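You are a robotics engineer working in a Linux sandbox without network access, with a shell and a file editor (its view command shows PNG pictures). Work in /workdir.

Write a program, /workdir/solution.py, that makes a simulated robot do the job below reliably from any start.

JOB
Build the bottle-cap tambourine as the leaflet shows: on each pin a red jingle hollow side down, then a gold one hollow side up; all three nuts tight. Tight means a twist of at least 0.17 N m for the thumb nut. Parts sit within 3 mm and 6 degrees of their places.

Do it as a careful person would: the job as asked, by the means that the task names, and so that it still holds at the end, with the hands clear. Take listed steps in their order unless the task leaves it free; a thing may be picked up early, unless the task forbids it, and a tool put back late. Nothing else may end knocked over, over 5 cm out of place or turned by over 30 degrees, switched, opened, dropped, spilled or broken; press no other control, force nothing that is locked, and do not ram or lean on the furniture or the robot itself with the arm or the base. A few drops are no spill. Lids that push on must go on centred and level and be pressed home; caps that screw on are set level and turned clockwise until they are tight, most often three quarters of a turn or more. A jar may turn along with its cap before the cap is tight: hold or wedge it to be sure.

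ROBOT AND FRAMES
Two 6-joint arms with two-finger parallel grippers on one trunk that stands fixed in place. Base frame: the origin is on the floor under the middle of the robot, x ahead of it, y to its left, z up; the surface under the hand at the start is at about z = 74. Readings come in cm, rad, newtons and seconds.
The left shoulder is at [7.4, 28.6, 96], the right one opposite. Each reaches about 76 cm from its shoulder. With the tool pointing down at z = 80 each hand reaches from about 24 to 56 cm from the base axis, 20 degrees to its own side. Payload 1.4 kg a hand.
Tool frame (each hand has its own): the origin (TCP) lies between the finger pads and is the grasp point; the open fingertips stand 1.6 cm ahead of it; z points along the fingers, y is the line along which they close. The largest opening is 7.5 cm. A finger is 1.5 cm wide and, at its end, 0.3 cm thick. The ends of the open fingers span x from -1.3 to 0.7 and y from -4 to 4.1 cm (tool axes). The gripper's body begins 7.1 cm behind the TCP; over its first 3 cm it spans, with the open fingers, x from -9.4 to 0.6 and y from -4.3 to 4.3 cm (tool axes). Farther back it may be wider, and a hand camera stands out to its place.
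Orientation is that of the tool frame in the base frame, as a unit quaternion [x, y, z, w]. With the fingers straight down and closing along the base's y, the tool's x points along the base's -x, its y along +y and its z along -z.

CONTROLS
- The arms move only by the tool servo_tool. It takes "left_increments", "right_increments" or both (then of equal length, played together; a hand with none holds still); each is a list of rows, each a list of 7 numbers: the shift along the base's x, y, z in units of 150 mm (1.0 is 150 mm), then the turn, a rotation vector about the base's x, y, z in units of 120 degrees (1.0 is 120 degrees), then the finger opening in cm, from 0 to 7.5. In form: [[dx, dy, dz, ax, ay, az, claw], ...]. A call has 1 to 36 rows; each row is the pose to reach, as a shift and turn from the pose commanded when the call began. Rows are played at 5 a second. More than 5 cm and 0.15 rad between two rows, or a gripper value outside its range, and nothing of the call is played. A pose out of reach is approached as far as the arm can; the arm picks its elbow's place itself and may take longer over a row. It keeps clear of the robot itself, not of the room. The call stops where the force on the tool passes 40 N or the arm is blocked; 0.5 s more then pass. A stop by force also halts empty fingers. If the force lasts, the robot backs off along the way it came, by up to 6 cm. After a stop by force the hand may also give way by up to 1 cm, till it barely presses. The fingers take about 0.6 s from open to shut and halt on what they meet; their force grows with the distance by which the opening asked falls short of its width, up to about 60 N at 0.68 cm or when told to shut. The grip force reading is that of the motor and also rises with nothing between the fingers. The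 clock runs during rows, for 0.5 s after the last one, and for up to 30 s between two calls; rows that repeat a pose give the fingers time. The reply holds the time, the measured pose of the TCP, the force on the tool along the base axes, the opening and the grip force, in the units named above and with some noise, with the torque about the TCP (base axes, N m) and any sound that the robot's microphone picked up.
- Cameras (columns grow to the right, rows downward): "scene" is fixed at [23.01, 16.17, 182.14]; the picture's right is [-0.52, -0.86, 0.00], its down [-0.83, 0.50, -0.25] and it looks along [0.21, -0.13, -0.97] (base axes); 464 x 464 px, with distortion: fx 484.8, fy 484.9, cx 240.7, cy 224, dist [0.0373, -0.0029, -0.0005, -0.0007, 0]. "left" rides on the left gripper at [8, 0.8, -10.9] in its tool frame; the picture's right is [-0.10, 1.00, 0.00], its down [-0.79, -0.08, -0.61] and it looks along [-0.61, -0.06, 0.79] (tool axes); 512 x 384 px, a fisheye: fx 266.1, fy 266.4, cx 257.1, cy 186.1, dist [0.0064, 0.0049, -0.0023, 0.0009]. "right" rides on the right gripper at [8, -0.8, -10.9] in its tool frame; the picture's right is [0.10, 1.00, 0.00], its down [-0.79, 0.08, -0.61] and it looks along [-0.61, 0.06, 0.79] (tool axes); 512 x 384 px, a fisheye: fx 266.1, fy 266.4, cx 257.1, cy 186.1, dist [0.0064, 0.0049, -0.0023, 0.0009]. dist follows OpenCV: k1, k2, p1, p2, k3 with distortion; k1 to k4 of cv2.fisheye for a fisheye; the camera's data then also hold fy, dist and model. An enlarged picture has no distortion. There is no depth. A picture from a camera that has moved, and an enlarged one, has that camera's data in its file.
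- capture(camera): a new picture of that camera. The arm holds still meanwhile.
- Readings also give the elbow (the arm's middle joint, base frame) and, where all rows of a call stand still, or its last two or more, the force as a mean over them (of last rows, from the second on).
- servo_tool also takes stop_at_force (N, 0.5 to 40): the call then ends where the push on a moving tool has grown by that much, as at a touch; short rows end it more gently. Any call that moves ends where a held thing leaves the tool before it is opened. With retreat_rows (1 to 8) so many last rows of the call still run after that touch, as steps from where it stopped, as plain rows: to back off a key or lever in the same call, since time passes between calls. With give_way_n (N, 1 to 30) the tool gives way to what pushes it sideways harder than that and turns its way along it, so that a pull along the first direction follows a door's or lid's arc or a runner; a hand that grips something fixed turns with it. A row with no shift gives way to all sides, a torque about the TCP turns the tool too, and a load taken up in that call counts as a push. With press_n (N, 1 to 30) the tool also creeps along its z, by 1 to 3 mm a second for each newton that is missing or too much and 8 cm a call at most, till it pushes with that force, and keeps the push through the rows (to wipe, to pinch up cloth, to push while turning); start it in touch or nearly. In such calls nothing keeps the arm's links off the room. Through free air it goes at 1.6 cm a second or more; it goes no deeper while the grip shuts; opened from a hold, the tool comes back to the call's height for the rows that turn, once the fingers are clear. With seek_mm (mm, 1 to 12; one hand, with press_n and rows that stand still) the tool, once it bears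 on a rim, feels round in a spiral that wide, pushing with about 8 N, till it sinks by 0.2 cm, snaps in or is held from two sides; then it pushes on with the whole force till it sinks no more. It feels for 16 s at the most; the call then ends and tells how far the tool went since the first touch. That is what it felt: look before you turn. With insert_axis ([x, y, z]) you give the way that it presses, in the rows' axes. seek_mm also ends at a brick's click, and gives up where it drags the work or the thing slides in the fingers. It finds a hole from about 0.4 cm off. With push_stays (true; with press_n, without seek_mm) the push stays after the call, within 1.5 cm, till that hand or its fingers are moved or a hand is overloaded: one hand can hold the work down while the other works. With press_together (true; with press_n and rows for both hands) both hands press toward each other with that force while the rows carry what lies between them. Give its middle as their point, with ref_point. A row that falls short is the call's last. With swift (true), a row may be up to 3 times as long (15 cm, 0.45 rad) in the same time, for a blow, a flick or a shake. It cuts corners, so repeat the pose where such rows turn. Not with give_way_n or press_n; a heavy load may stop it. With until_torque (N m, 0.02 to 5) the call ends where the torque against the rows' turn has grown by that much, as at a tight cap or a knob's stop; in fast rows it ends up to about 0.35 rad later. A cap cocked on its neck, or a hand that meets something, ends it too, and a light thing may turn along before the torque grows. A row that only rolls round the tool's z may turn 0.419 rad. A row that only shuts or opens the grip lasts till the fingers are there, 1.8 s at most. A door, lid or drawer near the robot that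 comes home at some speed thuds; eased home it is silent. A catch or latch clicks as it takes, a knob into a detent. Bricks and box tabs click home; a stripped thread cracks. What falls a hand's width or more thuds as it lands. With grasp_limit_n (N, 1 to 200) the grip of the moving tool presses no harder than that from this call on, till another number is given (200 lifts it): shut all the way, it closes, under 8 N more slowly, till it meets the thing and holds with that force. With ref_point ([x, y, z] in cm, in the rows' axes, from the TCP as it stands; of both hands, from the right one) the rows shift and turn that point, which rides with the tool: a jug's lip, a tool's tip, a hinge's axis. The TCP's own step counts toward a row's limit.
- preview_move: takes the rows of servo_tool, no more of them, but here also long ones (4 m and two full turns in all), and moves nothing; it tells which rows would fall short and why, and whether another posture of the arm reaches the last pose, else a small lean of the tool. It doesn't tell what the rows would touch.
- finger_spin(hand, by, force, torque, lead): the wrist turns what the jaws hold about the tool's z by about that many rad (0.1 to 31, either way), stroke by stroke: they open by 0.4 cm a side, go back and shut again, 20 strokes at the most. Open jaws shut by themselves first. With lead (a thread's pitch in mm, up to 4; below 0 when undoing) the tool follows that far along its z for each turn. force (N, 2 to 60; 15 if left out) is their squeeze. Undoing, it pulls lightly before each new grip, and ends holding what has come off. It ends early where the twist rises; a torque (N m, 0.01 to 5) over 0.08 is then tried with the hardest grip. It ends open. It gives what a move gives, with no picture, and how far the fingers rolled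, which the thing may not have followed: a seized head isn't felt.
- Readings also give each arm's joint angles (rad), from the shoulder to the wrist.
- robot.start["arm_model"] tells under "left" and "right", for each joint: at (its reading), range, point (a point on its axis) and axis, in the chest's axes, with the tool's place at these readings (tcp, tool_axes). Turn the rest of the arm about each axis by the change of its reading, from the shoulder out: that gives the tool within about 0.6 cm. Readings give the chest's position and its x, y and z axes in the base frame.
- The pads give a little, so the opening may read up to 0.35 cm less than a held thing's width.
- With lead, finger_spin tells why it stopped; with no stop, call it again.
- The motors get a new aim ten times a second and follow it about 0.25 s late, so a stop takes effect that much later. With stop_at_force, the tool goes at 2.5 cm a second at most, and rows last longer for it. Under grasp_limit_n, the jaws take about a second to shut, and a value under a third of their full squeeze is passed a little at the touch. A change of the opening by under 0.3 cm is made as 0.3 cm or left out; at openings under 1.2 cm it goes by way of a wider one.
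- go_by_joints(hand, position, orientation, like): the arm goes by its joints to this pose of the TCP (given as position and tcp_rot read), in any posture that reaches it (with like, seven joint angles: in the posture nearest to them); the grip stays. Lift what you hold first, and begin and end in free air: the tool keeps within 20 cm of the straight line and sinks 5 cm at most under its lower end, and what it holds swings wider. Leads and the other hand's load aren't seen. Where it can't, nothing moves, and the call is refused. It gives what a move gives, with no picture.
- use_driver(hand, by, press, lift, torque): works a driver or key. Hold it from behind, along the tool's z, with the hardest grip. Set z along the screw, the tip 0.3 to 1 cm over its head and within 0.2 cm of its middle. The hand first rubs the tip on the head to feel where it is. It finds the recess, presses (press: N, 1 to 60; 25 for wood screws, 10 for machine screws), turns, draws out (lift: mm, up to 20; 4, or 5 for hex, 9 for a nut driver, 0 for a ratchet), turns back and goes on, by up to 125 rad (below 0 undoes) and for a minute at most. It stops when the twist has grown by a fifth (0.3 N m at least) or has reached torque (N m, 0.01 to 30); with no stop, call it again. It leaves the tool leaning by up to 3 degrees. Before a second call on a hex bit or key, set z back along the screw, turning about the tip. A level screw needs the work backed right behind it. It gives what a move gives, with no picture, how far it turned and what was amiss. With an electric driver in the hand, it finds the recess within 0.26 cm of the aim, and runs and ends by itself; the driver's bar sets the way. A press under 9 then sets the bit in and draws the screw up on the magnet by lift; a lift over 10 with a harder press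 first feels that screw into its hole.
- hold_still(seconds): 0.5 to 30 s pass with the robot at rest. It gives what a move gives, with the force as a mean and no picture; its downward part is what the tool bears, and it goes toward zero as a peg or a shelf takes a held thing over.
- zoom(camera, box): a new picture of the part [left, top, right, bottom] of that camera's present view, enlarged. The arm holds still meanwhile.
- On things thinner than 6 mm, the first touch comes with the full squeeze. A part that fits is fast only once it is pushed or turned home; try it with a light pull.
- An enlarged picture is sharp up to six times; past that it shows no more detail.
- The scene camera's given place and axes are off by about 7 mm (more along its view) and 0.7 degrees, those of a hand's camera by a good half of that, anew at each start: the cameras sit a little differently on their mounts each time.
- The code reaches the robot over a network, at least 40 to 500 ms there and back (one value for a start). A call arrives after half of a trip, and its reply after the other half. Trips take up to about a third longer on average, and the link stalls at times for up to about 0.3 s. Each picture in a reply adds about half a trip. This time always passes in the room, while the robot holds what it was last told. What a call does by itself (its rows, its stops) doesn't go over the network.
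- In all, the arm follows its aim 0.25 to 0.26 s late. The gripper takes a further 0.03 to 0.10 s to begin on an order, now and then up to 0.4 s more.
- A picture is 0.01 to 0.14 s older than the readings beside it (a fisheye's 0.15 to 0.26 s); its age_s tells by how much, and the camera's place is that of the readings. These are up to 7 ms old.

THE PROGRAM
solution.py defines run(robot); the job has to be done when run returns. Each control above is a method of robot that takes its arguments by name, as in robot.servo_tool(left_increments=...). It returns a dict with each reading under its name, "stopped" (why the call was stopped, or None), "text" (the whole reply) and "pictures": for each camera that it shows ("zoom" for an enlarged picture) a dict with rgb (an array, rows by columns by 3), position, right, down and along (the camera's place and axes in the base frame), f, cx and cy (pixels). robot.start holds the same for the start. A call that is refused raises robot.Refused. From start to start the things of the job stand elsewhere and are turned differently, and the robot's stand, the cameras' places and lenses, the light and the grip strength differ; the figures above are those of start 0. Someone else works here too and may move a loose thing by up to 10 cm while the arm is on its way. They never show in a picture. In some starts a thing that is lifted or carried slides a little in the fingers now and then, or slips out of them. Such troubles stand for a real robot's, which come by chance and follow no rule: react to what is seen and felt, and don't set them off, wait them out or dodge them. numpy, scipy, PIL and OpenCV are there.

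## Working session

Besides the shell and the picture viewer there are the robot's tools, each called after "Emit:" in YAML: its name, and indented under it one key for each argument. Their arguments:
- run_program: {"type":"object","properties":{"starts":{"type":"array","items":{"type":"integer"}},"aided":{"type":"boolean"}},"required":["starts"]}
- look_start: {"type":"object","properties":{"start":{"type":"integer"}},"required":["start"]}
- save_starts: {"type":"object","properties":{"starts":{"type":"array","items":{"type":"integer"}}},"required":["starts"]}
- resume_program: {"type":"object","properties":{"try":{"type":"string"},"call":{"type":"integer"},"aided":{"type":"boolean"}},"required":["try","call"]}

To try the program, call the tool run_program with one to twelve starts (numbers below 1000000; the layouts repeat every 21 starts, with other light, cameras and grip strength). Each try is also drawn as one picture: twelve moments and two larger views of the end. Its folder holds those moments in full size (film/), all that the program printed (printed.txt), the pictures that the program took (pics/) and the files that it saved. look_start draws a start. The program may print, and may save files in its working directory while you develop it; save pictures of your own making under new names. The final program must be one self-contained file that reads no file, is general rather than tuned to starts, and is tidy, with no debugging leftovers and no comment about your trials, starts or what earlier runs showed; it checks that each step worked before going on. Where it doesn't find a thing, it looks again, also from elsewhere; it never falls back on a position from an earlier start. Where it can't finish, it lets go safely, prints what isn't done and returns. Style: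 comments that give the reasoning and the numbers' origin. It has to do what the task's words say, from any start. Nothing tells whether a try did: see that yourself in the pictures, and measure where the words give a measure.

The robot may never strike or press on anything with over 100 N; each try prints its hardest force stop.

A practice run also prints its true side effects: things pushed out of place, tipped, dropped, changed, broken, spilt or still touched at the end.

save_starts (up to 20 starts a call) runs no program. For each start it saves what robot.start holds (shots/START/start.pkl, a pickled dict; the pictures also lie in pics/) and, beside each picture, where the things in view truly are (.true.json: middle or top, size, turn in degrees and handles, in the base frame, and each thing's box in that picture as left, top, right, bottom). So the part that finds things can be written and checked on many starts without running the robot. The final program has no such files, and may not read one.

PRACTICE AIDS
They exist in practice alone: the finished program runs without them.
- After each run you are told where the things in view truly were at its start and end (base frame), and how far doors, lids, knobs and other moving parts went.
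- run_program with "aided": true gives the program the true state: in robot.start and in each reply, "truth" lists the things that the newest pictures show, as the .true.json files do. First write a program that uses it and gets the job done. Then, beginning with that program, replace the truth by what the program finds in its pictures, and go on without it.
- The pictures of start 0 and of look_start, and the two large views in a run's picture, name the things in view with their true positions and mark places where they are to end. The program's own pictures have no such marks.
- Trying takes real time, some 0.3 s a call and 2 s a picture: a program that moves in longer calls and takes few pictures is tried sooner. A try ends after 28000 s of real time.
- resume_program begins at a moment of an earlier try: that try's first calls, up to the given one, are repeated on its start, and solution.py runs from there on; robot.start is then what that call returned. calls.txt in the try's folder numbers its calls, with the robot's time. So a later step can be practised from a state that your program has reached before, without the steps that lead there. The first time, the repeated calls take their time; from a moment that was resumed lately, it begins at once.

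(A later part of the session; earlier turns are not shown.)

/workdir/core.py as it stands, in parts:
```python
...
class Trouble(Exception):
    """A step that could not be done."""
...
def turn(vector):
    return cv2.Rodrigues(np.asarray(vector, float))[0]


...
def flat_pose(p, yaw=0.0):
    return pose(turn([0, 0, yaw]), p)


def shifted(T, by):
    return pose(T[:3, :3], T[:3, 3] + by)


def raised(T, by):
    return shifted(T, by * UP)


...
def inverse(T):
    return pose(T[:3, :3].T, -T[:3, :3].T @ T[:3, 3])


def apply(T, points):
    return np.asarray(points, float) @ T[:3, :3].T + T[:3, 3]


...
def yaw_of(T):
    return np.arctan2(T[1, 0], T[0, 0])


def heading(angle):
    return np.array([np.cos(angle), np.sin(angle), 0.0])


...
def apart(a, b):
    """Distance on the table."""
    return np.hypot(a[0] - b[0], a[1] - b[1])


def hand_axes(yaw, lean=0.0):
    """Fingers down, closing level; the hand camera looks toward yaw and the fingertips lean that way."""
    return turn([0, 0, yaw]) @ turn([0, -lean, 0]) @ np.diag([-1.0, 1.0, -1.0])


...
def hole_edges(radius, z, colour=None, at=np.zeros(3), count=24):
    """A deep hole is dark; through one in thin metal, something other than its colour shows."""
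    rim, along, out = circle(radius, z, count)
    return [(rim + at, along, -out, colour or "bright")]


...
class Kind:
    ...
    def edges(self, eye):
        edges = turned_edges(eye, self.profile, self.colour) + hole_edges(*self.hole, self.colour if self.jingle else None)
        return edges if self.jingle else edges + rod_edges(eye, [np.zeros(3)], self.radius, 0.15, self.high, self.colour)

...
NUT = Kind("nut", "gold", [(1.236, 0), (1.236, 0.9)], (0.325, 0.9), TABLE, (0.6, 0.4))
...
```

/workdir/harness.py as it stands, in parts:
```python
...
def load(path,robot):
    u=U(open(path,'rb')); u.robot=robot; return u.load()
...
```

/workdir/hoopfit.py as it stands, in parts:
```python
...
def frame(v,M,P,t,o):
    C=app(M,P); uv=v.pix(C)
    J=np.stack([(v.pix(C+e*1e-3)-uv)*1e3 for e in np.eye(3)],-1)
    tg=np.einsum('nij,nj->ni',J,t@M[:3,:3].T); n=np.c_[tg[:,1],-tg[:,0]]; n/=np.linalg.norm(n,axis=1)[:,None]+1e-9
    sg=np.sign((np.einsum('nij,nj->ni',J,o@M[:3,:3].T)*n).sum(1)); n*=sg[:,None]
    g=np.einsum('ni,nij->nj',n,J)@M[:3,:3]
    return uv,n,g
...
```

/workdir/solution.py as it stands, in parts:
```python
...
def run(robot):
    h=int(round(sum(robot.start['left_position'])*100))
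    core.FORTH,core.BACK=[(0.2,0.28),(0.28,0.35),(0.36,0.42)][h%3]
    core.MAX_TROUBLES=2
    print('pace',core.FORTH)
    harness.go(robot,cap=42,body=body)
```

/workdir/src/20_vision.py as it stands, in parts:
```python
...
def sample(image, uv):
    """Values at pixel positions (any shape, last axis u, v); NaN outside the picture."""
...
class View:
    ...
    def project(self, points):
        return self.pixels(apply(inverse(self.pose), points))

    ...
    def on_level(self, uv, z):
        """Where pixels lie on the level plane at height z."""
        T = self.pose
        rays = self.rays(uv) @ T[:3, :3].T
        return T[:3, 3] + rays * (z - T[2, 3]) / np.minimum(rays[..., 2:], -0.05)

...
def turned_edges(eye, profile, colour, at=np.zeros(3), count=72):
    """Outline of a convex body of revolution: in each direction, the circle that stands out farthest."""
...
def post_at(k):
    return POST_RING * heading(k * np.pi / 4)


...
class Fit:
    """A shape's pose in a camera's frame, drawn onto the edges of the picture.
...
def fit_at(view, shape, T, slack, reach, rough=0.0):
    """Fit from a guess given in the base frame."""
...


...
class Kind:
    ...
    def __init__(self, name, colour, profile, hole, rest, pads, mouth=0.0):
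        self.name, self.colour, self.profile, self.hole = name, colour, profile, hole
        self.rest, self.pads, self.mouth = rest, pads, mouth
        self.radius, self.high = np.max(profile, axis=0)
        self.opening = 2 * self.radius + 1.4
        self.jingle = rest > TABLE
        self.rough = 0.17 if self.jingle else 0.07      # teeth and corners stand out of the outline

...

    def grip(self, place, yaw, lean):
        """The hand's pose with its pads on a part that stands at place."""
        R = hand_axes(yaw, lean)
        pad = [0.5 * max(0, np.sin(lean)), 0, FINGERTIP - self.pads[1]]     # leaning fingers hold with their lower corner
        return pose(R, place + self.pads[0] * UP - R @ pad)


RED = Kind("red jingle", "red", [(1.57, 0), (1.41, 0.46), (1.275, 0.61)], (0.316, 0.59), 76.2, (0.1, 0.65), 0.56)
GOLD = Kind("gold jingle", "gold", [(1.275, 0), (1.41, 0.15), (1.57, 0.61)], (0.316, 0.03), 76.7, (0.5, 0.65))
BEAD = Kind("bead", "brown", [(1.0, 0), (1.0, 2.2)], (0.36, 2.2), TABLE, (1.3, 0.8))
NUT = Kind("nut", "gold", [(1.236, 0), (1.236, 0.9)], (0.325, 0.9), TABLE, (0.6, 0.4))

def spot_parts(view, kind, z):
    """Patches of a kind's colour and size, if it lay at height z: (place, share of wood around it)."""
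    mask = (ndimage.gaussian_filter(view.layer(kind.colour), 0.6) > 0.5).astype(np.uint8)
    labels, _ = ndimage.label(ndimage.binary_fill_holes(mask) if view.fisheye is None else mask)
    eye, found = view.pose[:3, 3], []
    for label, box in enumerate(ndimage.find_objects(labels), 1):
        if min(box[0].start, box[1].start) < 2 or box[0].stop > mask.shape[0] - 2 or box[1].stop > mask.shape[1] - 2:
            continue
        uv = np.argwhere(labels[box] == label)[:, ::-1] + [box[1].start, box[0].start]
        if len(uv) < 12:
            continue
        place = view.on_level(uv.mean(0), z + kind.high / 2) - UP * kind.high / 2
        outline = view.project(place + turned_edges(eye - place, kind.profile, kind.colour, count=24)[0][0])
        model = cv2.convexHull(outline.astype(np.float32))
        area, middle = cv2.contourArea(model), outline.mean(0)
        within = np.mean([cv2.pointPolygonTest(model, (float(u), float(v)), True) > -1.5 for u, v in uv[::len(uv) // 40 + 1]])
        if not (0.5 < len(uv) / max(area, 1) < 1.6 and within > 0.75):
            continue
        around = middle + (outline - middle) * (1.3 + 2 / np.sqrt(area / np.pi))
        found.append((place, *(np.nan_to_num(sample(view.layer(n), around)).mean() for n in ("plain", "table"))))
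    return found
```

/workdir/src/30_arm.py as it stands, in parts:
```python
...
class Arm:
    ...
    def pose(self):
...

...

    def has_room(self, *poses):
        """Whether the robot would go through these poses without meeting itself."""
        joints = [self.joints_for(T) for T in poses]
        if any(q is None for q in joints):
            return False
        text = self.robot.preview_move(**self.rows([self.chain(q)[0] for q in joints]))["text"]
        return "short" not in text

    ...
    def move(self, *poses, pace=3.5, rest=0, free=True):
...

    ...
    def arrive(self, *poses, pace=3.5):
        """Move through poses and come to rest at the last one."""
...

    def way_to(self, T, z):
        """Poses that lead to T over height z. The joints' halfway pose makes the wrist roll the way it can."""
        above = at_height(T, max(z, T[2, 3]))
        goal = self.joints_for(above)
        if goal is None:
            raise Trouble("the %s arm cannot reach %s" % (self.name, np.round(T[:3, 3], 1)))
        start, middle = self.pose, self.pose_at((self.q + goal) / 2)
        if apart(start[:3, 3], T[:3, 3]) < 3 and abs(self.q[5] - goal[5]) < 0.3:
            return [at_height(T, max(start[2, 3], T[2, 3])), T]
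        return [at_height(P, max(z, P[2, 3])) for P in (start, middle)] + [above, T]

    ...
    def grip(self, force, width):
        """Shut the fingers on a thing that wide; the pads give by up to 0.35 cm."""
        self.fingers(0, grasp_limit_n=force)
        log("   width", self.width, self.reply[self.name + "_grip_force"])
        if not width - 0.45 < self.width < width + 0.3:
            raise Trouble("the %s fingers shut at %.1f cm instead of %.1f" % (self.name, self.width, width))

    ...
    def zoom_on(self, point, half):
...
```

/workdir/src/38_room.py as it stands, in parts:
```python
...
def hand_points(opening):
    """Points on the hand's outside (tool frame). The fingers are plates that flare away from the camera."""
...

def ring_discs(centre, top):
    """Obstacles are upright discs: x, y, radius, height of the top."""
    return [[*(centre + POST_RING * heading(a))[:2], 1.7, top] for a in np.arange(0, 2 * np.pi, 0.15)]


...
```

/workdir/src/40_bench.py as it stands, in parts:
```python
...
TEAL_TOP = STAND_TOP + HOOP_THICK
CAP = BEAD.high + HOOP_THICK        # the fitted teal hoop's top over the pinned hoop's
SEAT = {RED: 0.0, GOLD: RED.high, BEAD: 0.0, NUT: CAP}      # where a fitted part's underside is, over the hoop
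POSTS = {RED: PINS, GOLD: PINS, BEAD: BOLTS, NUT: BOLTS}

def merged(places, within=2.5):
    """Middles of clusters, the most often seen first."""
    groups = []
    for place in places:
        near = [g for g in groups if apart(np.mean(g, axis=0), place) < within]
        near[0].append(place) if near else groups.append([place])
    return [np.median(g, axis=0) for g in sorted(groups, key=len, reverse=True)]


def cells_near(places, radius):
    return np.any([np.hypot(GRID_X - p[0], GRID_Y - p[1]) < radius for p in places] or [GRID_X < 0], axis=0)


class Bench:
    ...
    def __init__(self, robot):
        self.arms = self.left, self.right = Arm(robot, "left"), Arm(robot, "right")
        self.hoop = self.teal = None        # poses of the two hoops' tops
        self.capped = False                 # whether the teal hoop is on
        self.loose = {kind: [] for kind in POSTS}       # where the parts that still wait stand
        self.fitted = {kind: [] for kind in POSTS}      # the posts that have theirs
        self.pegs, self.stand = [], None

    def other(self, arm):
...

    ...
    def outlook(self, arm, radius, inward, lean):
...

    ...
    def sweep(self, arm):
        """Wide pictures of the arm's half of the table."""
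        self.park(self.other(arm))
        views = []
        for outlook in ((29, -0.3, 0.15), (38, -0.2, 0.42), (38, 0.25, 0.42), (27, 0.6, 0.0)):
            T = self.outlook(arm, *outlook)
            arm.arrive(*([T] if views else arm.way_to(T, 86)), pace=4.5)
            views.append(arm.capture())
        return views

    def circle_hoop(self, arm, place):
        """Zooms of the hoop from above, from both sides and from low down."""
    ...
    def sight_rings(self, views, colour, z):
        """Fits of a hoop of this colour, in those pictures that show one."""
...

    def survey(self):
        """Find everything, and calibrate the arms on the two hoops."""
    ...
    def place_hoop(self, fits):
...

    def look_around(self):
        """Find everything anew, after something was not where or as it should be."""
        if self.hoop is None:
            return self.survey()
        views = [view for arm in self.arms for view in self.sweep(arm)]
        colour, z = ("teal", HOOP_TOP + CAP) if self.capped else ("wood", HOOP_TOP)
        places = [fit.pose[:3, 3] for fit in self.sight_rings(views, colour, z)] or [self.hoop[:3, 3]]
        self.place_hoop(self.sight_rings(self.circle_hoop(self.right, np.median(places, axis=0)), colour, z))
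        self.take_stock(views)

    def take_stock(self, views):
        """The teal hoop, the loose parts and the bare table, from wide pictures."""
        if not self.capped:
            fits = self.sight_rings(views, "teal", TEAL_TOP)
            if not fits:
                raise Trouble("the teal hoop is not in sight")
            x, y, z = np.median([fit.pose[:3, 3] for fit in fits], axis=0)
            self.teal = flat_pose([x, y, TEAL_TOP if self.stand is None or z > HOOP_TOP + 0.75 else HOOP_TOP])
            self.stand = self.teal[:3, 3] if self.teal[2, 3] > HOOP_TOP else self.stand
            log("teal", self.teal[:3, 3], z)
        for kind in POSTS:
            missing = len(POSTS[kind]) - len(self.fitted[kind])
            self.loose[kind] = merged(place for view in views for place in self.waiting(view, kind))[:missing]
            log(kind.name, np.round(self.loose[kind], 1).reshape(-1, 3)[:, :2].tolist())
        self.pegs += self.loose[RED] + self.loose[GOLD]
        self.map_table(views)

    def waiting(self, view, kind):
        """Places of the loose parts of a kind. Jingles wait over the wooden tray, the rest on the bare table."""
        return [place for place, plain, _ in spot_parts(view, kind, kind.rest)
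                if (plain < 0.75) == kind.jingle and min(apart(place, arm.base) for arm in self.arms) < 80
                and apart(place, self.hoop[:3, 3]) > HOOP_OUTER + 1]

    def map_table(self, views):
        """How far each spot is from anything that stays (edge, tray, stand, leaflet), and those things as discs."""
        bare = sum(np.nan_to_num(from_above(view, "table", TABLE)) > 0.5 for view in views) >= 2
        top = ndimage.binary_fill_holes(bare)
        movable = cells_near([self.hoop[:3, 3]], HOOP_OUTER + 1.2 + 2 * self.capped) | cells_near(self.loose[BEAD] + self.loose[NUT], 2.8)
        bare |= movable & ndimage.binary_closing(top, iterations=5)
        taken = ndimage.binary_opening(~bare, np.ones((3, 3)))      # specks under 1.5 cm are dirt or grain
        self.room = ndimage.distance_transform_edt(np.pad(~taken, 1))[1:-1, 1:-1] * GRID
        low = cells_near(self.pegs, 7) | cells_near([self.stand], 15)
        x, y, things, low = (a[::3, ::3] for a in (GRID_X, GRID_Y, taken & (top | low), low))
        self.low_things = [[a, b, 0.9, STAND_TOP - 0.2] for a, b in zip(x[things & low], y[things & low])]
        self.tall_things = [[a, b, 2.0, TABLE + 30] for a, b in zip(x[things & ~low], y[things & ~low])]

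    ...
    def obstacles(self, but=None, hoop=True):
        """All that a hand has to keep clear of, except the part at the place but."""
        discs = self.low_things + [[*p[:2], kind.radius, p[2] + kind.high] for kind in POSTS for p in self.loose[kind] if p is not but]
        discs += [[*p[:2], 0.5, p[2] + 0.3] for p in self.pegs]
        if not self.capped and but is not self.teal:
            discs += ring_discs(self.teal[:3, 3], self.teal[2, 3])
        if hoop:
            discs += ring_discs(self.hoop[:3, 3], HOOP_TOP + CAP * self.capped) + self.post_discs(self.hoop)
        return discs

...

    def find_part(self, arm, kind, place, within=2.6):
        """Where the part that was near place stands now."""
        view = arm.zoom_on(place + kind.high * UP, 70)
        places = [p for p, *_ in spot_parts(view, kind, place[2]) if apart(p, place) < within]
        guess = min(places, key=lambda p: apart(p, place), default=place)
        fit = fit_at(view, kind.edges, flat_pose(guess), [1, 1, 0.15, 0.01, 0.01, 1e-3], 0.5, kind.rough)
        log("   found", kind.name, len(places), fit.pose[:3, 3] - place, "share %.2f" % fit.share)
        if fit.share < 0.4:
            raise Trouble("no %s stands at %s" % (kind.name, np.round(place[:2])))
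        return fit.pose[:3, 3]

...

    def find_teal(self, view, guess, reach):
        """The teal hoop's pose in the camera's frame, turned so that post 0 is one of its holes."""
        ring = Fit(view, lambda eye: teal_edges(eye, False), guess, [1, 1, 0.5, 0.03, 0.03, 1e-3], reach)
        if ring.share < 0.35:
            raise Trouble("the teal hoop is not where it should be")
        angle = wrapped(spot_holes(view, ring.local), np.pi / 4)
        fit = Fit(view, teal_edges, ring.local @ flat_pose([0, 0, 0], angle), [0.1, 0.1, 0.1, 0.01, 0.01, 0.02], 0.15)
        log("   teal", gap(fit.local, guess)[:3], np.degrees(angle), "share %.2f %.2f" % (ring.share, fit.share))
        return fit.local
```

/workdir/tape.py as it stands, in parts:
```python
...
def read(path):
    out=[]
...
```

View /workdir/tmp/m.png

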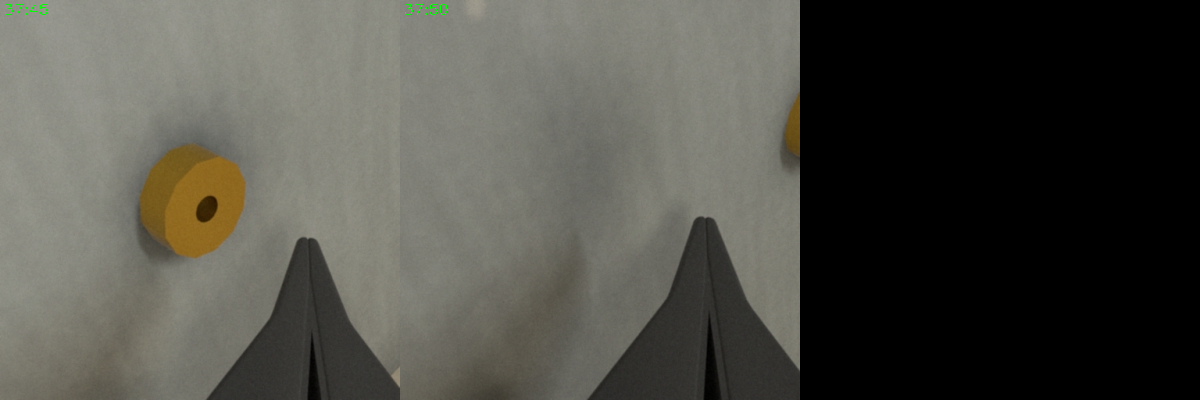

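```bash
cd /workdir; for s in 32 39 33; do awk '/to post/{n=0} /\] nut from/{f=1} f' runs/026_start$s/log.txt | grep -E "found nut|\] hoop \[|TIGHT|TROUBLE|slide|hold" | cut -c1-80 | tr -s ' ' | sed 's/found nut//; s/share//' | head -24 | paste -sd' ' | cut -c1-900; done; ./py - <<'E'
from dev import *
for s,c in ((32,'328'),(39,'331')):
    import glob
    cks=sorted(int(f.split('_')[-1][:-4]) for f in glob.glob('/workdir/runs/026_start%d/ck_[0-9]*.pkl'%s))
    for c in cks[-3:]:
        j=harness.load('/workdir/runs/026_start%d/ck_%d.pkl'%(s,c),None); print(s,c,j.hoop[:2,3],np.degrees(yaw_of(j.hoop)).round(),j.fitted[NUT],j.tight)
E
grep TIGHT runs/026*/log.txt; for s in 32 33 39; do grep -B5 TIGHT runs/026_start$s/log.txt | grep turns| cut -c1-90; done
```

```text
[313]  1 [-0.14 0.11 0.01]  0.83 [329]  1 [0.03 0.02 0.06]  0.85 [333]  1 [-0.04 -0.05 0.08]  0.75 [340]  1 [ 0.04 -0.02 0.09]  0.76 [347]  1 [-0.41 -0.15 0.1 ]  0.70 [354]  1 [-0.03 -0.21 0.09]  0.76 [361]  1 [-0.23 -0.25 0.12]  0.75 [368]  1 [-0.19 -0.23 0.11]  0.72 [375]  1 [-0.36 -0.11 0.1 ]  0.64 [382]  1 [-0.02 -0.29 0.15]  0.69 [389]  1 [-0.11 -0.13 0.11]  0.66 [396] hold 0 [ 0.17 -0.07 -1.6 ] [0.5, -0.4, 1.8] [396] TROUBLE tightening a nut the left hand does not rest on the teal hoop [424] hoop [43.76 -6.55 74.9 ] 137 [428] hold 0 [-0.04 -0.15 -0.31] [-10.4, 4.9, 8.0] [431]  1 [ 0.03 -0.04 0.12]  0.65 [439]  1 [-0.06 -0.15 0.06]  0.68 [447]  1 [ 0.02 -0.09 0.03]  0.65 [456]  1 [-0.52 0.38 -0.03]  0.71 [462] TIGHT 3 idle 0.10 t 1038.9 [465] slide [0. 0.] -120 right  1.0 t 1040.3 [478]  1 [-0.1 0.05 -0.02]  0.82 [491]  1 [0.01 0. 0.09]  0.81 [495]  1 [-0.05 -0.03 0.08]  0.77
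[36]  1 [-0.01 0.08 -0.14]  0.92 [45]  1 [ 0.09 -0.15 -0.06]  0.85 [52] slide [-8.67 -3.39] 0 left  1.0 t 37.6 [308] slide [0. 0.] 57 right  1.0 t 519.2 [320]  1 [-0.04 0.16 -0.12]  0.86 [332]  1 [ 0.09 -0.02 0.08]  0.88 [336]  1 [ 0.07 -0.1 0.07]  0.77 [343]  1 [-0.06 0.05 0.08]  0.77 [350]  1 [-0.32 -0.08 0.09]  0.80 [357]  1 [-0.23 -0.08 0.12]  0.77 [364]  1 [-0.35 -0.13 0.11]  0.77 [371]  1 [-0.42 -0.06 0.11]  0.74 [378]  1 [-0.54 -0.04 0.12]  0.77 [385]  1 [-0.36 0.01 0.11]  0.73 [392]  1 [-0.48 -0.02 0.12]  0.71 [399] hold 0 [ 0.25 -0.04 -1.74] [0.2, 0.5, 3.3] [399] TROUBLE tightening a nut the left hand does not rest on the teal hoop [427] hoop [43.37 -3.48 74.9 ] 136 [431] hold 0 [-0.13 -0.36 -0.19] [-8.2, 3.3, 8.4] [434]  1 [ 0.1 -0.07 0.07]  0.65 [442]  1 [ 0.04 -0.08 0.1 ]  0.71 [450]  1 [-0.01 -0.03 0.01]  0.71 [458]  1 [-0.5 0.3 -0.04]  0.75 [466] TIGHT 3 idle 0.10 t 980.1
[37]  0 [-0. 0. -0.]  0.00 [37] TROUBLE a red jingle no nut stands at [36. -1.] [63] hoop [53.74 2.05 74.9 ] -92 [63] slide [-9.74 -3.05] -0 left  1.0 t 101.0 [318] slide [0. 0.] 16 right  1.0 t 523.4 [330]  1 [-0.07 0.49 0.1 ]  0.88 [343]  1 [0.05 0.01 0.21]  0.79 [347]  1 [ 0.04 -0.09 0.2 ]  0.79 [354]  1 [0.11 0.03 0.2 ]  0.76 [361]  1 [-0.14 -0.05 0.2 ]  0.78 [368]  1 [ 0.02 -0.04 0.22]  0.76 [375]  1 [-0.13 -0.02 0.21]  0.75 [382]  1 [-0.02 0.04 0.2 ]  0.69 [389]  1 [-0.03 -0.01 0.21]  0.71 [396]  1 [-0.09 -0.02 0.2 ]  0.70 [403]  1 [-0.16 -0.09 0.2 ]  0.66 [410] hold 0 [ 0.37 -0.28 -0.31] [-1.8, 2.5, 7.6] [416]  1 [-0.05 -0.01 0.23]  0.75 [423]  1 [ 0.05 -0.04 0.21]  0.68 [430]  1 [ 0.06 -0.01 0.17]  0.66 [437]  1 [-0.01 -0.06 0.14]  0.65 [445]  1 [-0.31 0.22 0.1 ]  0.66 [453] TIGHT 0 idle 0.08 t 914.3 [456] slide [0. 0.] 106 right  1.0 t 915.5
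32 396 [44.59 -4.24] 100.0 [3] []
32 465 [43.73 -6.74] 85.0 [3] [3]
32 491 [43.1  -6.55] -38.0 [3, 6] [3]
39 399 [44.88 -1.81] 104.0 [3] []
39 469 [42.89 -3.6 ] 86.0 [3] [3]
39 495 [41.96 -3.26] -33.0 [3, 6] [3]
runs/026_start32/log.txt:[462] TIGHT 3 idle 0.10 t 1038.9
runs/026_start33/log.txt:[453] TIGHT 0 idle 0.08 t 914.3
runs/026_start39/log.txt:[466] TIGHT 3 idle 0.10 t 980.1
[452]       turns 6.88 torque 0.38 [-0.37  0.15 -0.11] 2.24 t 1024.2
[459]       turns 6.95 torque 0.37 [-0.08 -0.04 -0.13] 2.24 t 1035.2
[460]       turns 7.02 torque 0.54 [-0.31  0.25 -0.16] 2.29 t 1036.8
[448]       turns 6.72 torque 0.34 [ 0.07 -0.02  0.09] 2.21 t 908.5
[449]       turns 6.79 torque 0.34 [0.17 0.01 0.16] 2.21 t 909.9
[450]       turns 6.86 torque 0.37 [0.07 0.01 0.13] 2.21 t 911.2
[451]       turns 6.91 torque 0.59 [-0.57  0.42  0.13] 2.28 t 912.6
[461]       turns 6.99 torque 0.37 [-0.01  0.02 -0.17] 2.23 t 972.9
[462]       turns 7.07 torque 0.37 [-0.12  0.12 -0.15] 2.23 t 974.3
[463]       turns 7.14 torque 0.23 [-0.56  0.13 -0.18] 2.4 t 976.3
[464]       turns 7.21 torque 0.52 [-0.22  0.38 -0.12] 2.28 t 978.2
```

```bash
cd /workdir; cat tmp/tune2.py; ls -la tmp/parts_a.pkl; ls tmp/*.py | tr '\n' ' '
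```

```text
from dev import *
D=pickle.load(open('tmp/parts_a.pkl','rb'))
def run(kind,held,shape=None,label='',tilt=0.01,rough=None):
    rows=[]
    for e in [e for e in D if e['kind']==kind.name and e['held']==held and e['share']>.5]:
        v=e['view']; G=v.pose@e['guess']
        if not held and abs(G[2,3]-kind.rest)>.01: continue
        f=Fit(v,shape or kind.edges,e['guess'],[1,1,1,tilt,tilt,1e-3],0.5,rough or kind.rough); v.layers={}
        P=f.pose; ray=v.pose[:3,3]-G[:3,3]; ray/=np.linalg.norm(ray); h=ray*[1,1,0]/np.linalg.norm(ray[:2])
        d=gap(P,G); hole=apply(P,kind.mouth*UP)-apply(G,kind.mouth*UP)
        rows.append([np.arccos(ray[2]),hole@ray,hole@h,hole[2],np.degrees(d[3:]@np.cross(UP,h)),f.share])
    r=np.array(rows); A=np.c_[np.ones(len(r)),r[:,0]-0.7]; c=np.linalg.lstsq(A,r[:,1:],rcond=None)[0]
    print(label,'held' if held else 'peg ',len(r),'range,toward,z,tilt,share:',c[0],'slope',c[1][:4],'sd',(r[:,1:5]-A@c[:,:4]).std(0),flush=True)
if __name__=='__main__':
  for k in (RED,GOLD):
    for held in (False,True): run(k,held,label=k.name)
    def noflank(eye):
        (p,a,o,l),hole=k.edges(eye); t=eye*[1,1,0]/np.linalg.norm(eye[:2]); m=np.abs(o@np.cross(UP,t))<0.85
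        return [(p[m],a[m],o[m],l),hole]
    for held in (False,True): run(k,held,noflank,label='  noflank')
    for held in (False,True): run(k,held,lambda eye:k.edges(eye)[:1],label='  nohole')
    for held in (False,True): run(k,held,lambda eye:hole_edges(*k.hole,k.colour,count=60),label='  hole',rough=0.05)
-rw-r--r-- 1 agent agent 194424756 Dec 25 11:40 tmp/parts_a.pkl
tmp/a.py tmp/b.py tmp/core_026.py tmp/ex.py tmp/fs.py tmp/hv.py tmp/k.py tmp/lay.py tmp/plan.py tmp/reach.py tmp/reach2.py tmp/sol_026.py tmp/st.py tmp/t1.py tmp/t10.py tmp/t11.py tmp/t12.py tmp/t13.py tmp/t14.py tmp/t2.py tmp/t3.py tmp/t4.py tmp/t5.py tmp/t5b.py tmp/t5c.py tmp/t6.py tmp/t7.py tmp/t8.py tmp/t9.py tmp/tm.py tmp/tune.py tmp/tune2.py tmp/wall.py 
```

```bash
cd /workdir; cat > tmp/tune3.py <<'E'
from tmp.tune2 import *
for k in (RED,GOLD,BEAD,NUT):
    def mk(lim,hr=None):
        def shape(eye):
            t=eye*[1,1,0]/np.linalg.norm(eye[:2]); out=[]
            E=k.edges(eye)
            if hr: E[1]=hole_edges(hr,k.hole[1],k.colour if k.jingle else None)[0]
            for i,(p,a,o,l) in enumerate(E):
                m=(np.abs(o@np.cross(UP,t))<lim)|(i==1); out.append((p[m],a[m],o[m],l))
            return out
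        return shape
    hr=k.hole[0]*0.96 if k.jingle else None
    run(k,False,mk(2,hr),label=k.name+' all')
    run(k,True,mk(2,hr),label='   all')
    run(k,True,mk(0.85,hr),label='   .85')
    run(k,True,mk(0.7,hr),label='   .7 ')
E
./py tmp/tune3.py 2>&1 | tr -s ' ' | sed 's/range,toward,z,tilt,share://'
```

```text
red jingle all peg 35  [-0.14 -0.24 0.02 0.07 0.93] slope [0.18 0.06 0.43 0.28] sd [0.16 0.1 0.13 0.04]
 all held 35  [0.07 0.04 0.06 0.12 0.88] slope [-0.21 -0.07 -0.25 -0.09] sd [0.13 0.1 0.1 0.07]
 .85 held 35  [0.1 0.07 0.08 0.09 0.92] slope [-0.07 0.06 -0.2 -0.23] sd [0.1 0.07 0.08 0.05]
 .7 held 35  [0.13 0.09 0.1 0.06 0.93] slope [-0.16 0.01 -0.26 -0.15] sd [0.1 0.07 0.08 0.04]
gold jingle all peg 30  [-0.05 0. -0.07 0.12 0.83] slope [1.5 0.69 1.29 0.51] sd [0.22 0.12 0.18 0.04]
 all held 35  [-0.04 -0.02 -0.04 0.23 0.84] slope [-0.09 -0.14 0.02 0.69] sd [0.11 0.08 0.08 0.06]
 .85 held 35  [0.12 0.08 0.09 0.02 0.88] slope [ 0.06 0.1 -0.02 0.2 ] sd [0.1 0.07 0.07 0.04]
 .7 held 35  [0.13 0.09 0.1 0.01 0.89] slope [ 0.2 0.22 0.05 -0.01] sd [0.09 0.07 0.07 0.03]
bead all peg 11  [-0.05 -0.04 -0.02 -0.33 0.93] slope [-0.77 -0.75 -0.39 0.55] sd [0.26 0.19 0.17 0.15]
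 all held 7  [ 0.15 0.14 0.06 -0.14 0.69] slope [ 0.15 0.28 -0.11 0.33] sd [0.17 0.22 0.03 0.29]
 .85 held 7  [ 0.16 0.15 0.07 -0.15 0.86] slope [ 0.16 0.29 -0.11 0.3 ] sd [0.17 0.22 0.03 0.29]
 .7 held 7  [ 0.16 0.15 0.07 -0.15 0.85] slope [ 0.16 0.3 -0.1 0.29] sd [0.17 0.22 0.03 0.29]
nut all peg 7  [-0.4 -0.31 -0.22 -0.04 0.86] slope [-0.86 -0.96 -0.12 0.1 ] sd [0.36 0.32 0.16 0.11]
Traceback (most recent call last):
 File "/workdir/tmp/tune3.py", line 14, in <module>
 run(k,True,mk(2,hr),label=' all')
 ~~~^^^^^^^^^^^^^^^^^^^^^^^^^^^^^^^^
 File "/workdir/tmp/tune2.py", line 12, in run
 r=np.array(rows); A=np.c_[np.ones(len(r)),r[:,0]-0.7]; c=np.linalg.lstsq(A,r[:,1:],rcond=None)[0]
 ~^^^^^
IndexError: too many indices for array: array is 1-dimensional, but 2 were indexed
```

```bash
cd /workdir; cat > tmp/sizes.py <<'E'
from dev import *
import collections, core
cnt=collections.Counter()
for s in (21,30,35,38,41,26):
    for e in read('/workdir/runs/026_start%d/tape.pkl'%s)[1:]:
        if isinstance(e[2],dict):
            for k in e[2]:
                if 'sound' in k or 'hear' in k: cnt[(s,k,str(e[2][k])[:70])]+=1
            for l in e[2].get('text','').split('\n'):
                if any(w in l for w in ('sound','hear','thud','click')): cnt[(s,l[:90])]+=1
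print(cnt)
E
./py tmp/sizes.py | cut -c1-900
```

```text
Counter()
```

```bash
cd /workdir; python - <<'E'
import re
def sub(path, old, new):
    s=open(path).read(); assert s.count(old)==1,(path,old[:50],s.count(old)); open(path,'w').write(s.replace(old,new))
V='src/20_vision.py'
sub(V,'''        self.opening = 2 * self.radius + 1.4
        self.jingle = rest > TABLE
''','''        self.jingle = rest > TABLE
''')
sub(V,'''    def grip(self, place, yaw, lean):
        """The hand's pose with its pads on a part that stands at place."""
        R = hand_axes(yaw, lean)
        pad = [0.5 * max(0, np.sin(lean)), 0, FINGERTIP - self.pads[1]]     # leaning fingers hold with their lower corner
        return pose(R, place + self.pads[0] * UP - R @ pad)
''','''    def pinched_edges(self, eye):
        """Without the flanks: they sink into the pads, which would make the part seem smaller, and so farther."""
        aside = np.cross(UP, eye) / np.linalg.norm(eye[:2])
        points, along, out, layer = turned_edges(eye, self.profile, self.colour)[0]
        shown = np.abs(out @ aside) < 0.8
        return [(points[shown], along[shown], out[shown], layer), self.edges(eye)[1]]

    def grip(self, place, yaw, lean):
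        """The hand's pose with its pads on a part that stands at place."""
        R = hand_axes(yaw, lean)
        corner = 0.5 * max(0, np.sin(lean)) * (place[2] < HOOP_TOP)     # on the table, only the lower corner gets down
        return pose(R, place + self.pads[0] * UP - R @ [corner, 0, FINGERTIP - self.pads[1]])
''')
sub(V,'''(0.316, 0.59), 76.2, (0.1, 0.65), 0.56)''','''(0.305, 0.59), 76.2, (0.1, 0.7), 0.56)''')
sub(V,'''(0.316, 0.03), 76.7, (0.5, 0.65))''','''(0.305, 0.03), 76.7, (0.5, 0.65))''')
sub(V,'''TABLE, (0.6, 0.4))''','''TABLE, (0.55, 0.42))''')
sub(V,'''if it lay at height z: (place, share of wood around it)."""''','''if it lay at height z.

    Gives each one's place, the share of colourless ground around it, and its area over the expected one.
    """''')
sub(V,'''        found.append((place, *(np.nan_to_num(sample(view.layer(n), around)).mean() for n in ("plain", "table"))))''',
'''        found.append((place, np.nan_to_num(sample(view.layer("plain"), around)).mean(), len(uv) / area))''')

A='src/30_arm.py'
sub(A,'''    def way_to(self, T, z):''','''    def come_down(self, T, height):
        """Stop that high over T and sink straight onto it; the slanting run-in of arrive would brush a part."""
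        self.arrive(raised(T, height), pace=1.5)
        for _ in range(2):
            self.move(T, pace=0.6, rest=2, free=False)
            miss = gap(self.pose, T)[:3]
            log("   grip off", miss)
            if np.linalg.norm(miss) < 0.2:
                break
        if np.linalg.norm(miss) > 0.8:
            raise Trouble("the %s fingers meet something on their way down" % self.name)

    def way_to(self, T, z):''')
sub(A,'''width + 0.3:''','''width + 0.12:''')
sub(A,'''    def has_room(self, *poses):
        """Whether the robot would go through these poses without meeting itself."""
''','''    def has_room(self, *poses):
        """Whether the robot would go through these poses without meeting itself."""
''')

R='src/38_room.py'
sub(R,'''def ring_discs(centre, top):''','''def near_trunk(T):
    """Whether a hand at T comes so far back that the arm may meet the robot itself."""
    return apply(T, hand_points(0))[:, 0].min() < 22


def ring_discs(centre, top):''')

B='src/40_bench.py'
s=open(B).read()
a=s.index('def merged('); b=s.index('def cells_near')
s=s[:a]+'''def merged(sightings):
    """Gather sightings (place, size, weight) of the same thing into one each, the weightiest first."""
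    groups = []
    for place, size, weight in sightings:
        near = [g for g in groups if g[0][2] == place[2] and apart(np.mean(g, axis=0), place) < 2.5]
        near[0].append([*place, size, weight]) if near else groups.append([[*place, size, weight]])
    things = [(np.median(g, axis=0)[:3], np.median(g, axis=0)[3], np.sum(g, axis=0)[4]) for g in groups]
    return sorted(things, key=lambda thing: -thing[2])


'''+s[b:]
s=s.replace('''        self.pegs, self.stand = [], None
''','''        self.pending = None                 # (kind, post) of a part that may or may not be on
        self.pegs, self.stand = [], None
        self.searches = 0
''')
s=s.replace('''        for outlook in ((29, -0.3, 0.15), (38, -0.2, 0.42), (38, 0.25, 0.42), (27, 0.6, 0.0)):
            T = self.outlook(arm, *outlook)
''','''        aside = (0, -0.12, 0.12)[self.searches % 3]     # each new search looks from elsewhere
        for radius, inward, lean in ((29, -0.3, 0.15), (38, -0.2, 0.42), (38, 0.25, 0.42), (27, 0.6, 0.0)):
            T = self.outlook(arm, radius, inward + aside, lean)
''')
a=s.index('    def look_around(self):'); b=s.index('    def map_table(')
s=s[:a]+'''    def look_around(self):
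        """Find everything anew, after something was not where or as it should be."""
        self.searches += 1
        if self.hoop is None:
            return self.survey()
        views = [view for arm in self.arms for view in self.sweep(arm)]
        colour, z = ("teal", HOOP_TOP + CAP) if self.capped else ("wood", HOOP_TOP)
        places = [fit.pose[:3, 3] for fit in self.sight_rings(views, colour, z)] or [self.hoop[:3, 3]]
        zooms = self.circle_hoop(self.right, np.median(places, axis=0))
        self.place_hoop(self.sight_rings(zooms, colour, z))
        if self.pending:
            kind, k = self.pending
            seat = apply(self.hoop, post_at(k) + SEAT[kind] * UP)
            if sum(apart(p, seat) < 1 for view in zooms for p, *_ in spot_parts(view, kind, seat[2])) >= 2:
                self.fitted[kind].append(k)
                log("   is on after all", kind.name, k)
            self.pending = None
        self.take_stock(views)

    def take_stock(self, views):
        """The loose parts, the teal hoop and the bare table, from wide pictures."""
        self.loose = {kind: [] for kind in POSTS}
        for kind in POSTS:
            things = merged(sighting for view in views for sighting in self.sightings(view, kind))
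            log("   ", kind.name, [(np.round(p, 1).tolist(), round(float(s), 2), round(float(w), 1)) for p, s, w in things[:9]])
            # A gold jingle that has strayed onto the table differs from a nut only by its size.
            places = [p for p, size, _ in things if (kind is not GOLD or p[2] > TABLE or size > 0.9)
                      and all(apart(p, other) > 1.5 for other in self.loose[GOLD] if other[2] == TABLE)]
            self.loose[kind] = places[:len(POSTS[kind]) - len(self.fitted[kind])]
            log(kind.name, np.round(self.loose[kind], 1).reshape(-1, 3).tolist())
        self.pegs += [p for p in self.loose[RED] + self.loose[GOLD] if p[2] > TABLE]
        if not self.capped:
            fits = self.sight_rings(views, "teal", TEAL_TOP)
            if not fits:
                raise Trouble("the teal hoop is not in sight")
            x, y, z = np.median([fit.pose[:3, 3] for fit in fits], axis=0)
            self.teal = flat_pose([x, y, TEAL_TOP if self.stand is None or z > HOOP_TOP + 0.75 else HOOP_TOP])
            self.stand = self.teal[:3, 3] if self.teal[2, 3] > HOOP_TOP else self.stand
            log("teal", self.teal[:3, 3], z)
        self.map_table(views)

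    def sightings(self, view, kind):
        """Loose parts of a kind in one picture. Jingles wait over the wooden tray, the rest on the bare table.

        Whatever has only part of the table around it, or lies at the hoop, counts for less.
        """
        alike = (GOLD, NUT) if kind.colour == "gold" else (kind,)
        seats = [apply(self.hoop, post_at(k) + SEAT[other] * UP) for other in alike for k in self.fitted[other]]
        for z in {kind.rest, TABLE}:
            for place, plain, size in spot_parts(view, kind, z):
                if (min(apart(place, arm.base) for arm in self.arms) > 80 or
                        any(apart(view.on_level(view.project(place), seat[2]), seat) < 2.5 for seat in seats)):
                    continue
                if apart(place, self.hoop[:3, 3]) < HOOP_OUTER + 1.5:
                    weight = 0.3 * (z == TABLE)
                else:
                    weight = plain < 0.75 if z > TABLE else np.interp(plain, [0.45, 0.75], [0, 1])
                if weight:
                    yield place, size, weight

    def on_table(self):
        return [(kind, p) for kind in POSTS for p in self.loose[kind] if p[2] == TABLE]

'''+s[b:]
s=s.replace("cells_near(self.loose[BEAD] + self.loose[NUT], 2.8)","cells_near([p for _, p in self.on_table()], 2.8)")
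a=s.index('    def find_part('); b=s.index('    def find_teal(')
s=s[:a]+'''    def look_closely(self, arm, kind, place, within):
        """A zoom of place, and the nearest patch in it that may be the part."""
        view = arm.zoom_on(place + kind.high * UP, 70)
        places = [p for p, *_ in spot_parts(view, kind, place[2]) if apart(p, place) < within]
        return view, min(places, key=lambda p: apart(p, place), default=place)

    def find_part(self, arm, kind, place, within=2.6):
        """Where the part that was near place stands now. A thing of another size would seem too high or low."""
        view, guess = self.look_closely(arm, kind, place, within)
        fit = fit_at(view, kind.edges, flat_pose(guess), [1, 1, 0.15, 0.01, 0.01, 1e-3], 0.5, kind.rough)
        seen = fit.pose[:3, 3]
        log("   found", kind.name, int(guess is not place), seen - place, "share %.2f" % fit.share)
        if fit.share < 0.45 or apart(seen, place) > within + 0.5 or abs(seen[2] - place[2]) > 1.8:
            raise Trouble("no %s stands at %s" % (kind.name, np.round(place[:2])))
        return seen

    def find_lying_bead(self, arm, place):
        """The middle of a bead that has fallen over, and the way that its bore points."""
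        view, guess = self.look_closely(arm, BEAD, place, 2.6)
        fit = max((fit_at(view, BEAD.edges, lying_bead(guess, yaw), [0.15, 1, 1, 0.3, 0.01, 1e-3], 0.5, BEAD.rough)
                   for yaw in np.arange(12) * np.pi / 6), key=lambda fit: fit.share)
        log("   lying", apply(fit.pose, BEAD.high / 2 * UP) - BEAD.radius * UP - place, fit.pose[:3, 2], "share %.2f" % fit.share)
        if fit.share < 0.5:
            raise Trouble("no bead is at %s" % np.round(place[:2]))
        return apply(fit.pose, BEAD.high / 2 * UP) - BEAD.radius * UP, np.arctan2(fit.pose[1, 2], fit.pose[0, 2])

    def held_part(self, arm, kind, guess):
        """The part's pose in the tool's frame. Its range follows from its size alone, so the guess gets a say in that."""
        view = arm.zoom_on(apply(arm.pose @ guess, kind.high / 2 * UP), 46)
        expected = inverse(arm.mount) @ guess
        fit = Fit(view, kind.pinched_edges, expected, [0.5, 0.5, 0.3, 0.03, 0.03, 1e-3], 0.5, kind.rough)
        sight = fit.local[:3, 3] / np.linalg.norm(fit.local[:3, 3])
        farther = np.clip(gap(expected, fit.local)[:3] @ sight / 2, -0.08, 0.08)
        log("   held", gap(arm.mount @ fit.local, guess)[:3], np.degrees(gap(arm.mount @ fit.local, guess)[3:]), "share %.2f" % fit.share)
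        if fit.share < 0.45:
            raise Trouble("the %s is not in the fingers as it should be" % kind.name)
        return arm.mount @ shifted(fit.local, farther * sight)

'''+s[b:]
s=s.replace('''def cells_near(''','''def lying_bead(place, yaw):
    return pose(turn([0, 0, yaw]) @ turn([0, np.pi / 2, 0]), place + BEAD.radius * UP - BEAD.high / 2 * heading(yaw))


def cells_near(''')
s=s.replace('''        if not self.capped and but is not self.teal:''','''        if not self.capped and but is not self.teal:''')
open(B,'w').write(s)
E
grep -n "def turned_edges" -A10 src/20_vision.py | head -3
```

```text
133:def turned_edges(eye, profile, colour, at=np.zeros(3), count=72):
134-    """Outline of a convex body of revolution: in each direction, the circle that stands out farthest."""
135-    eye = eye - at
```

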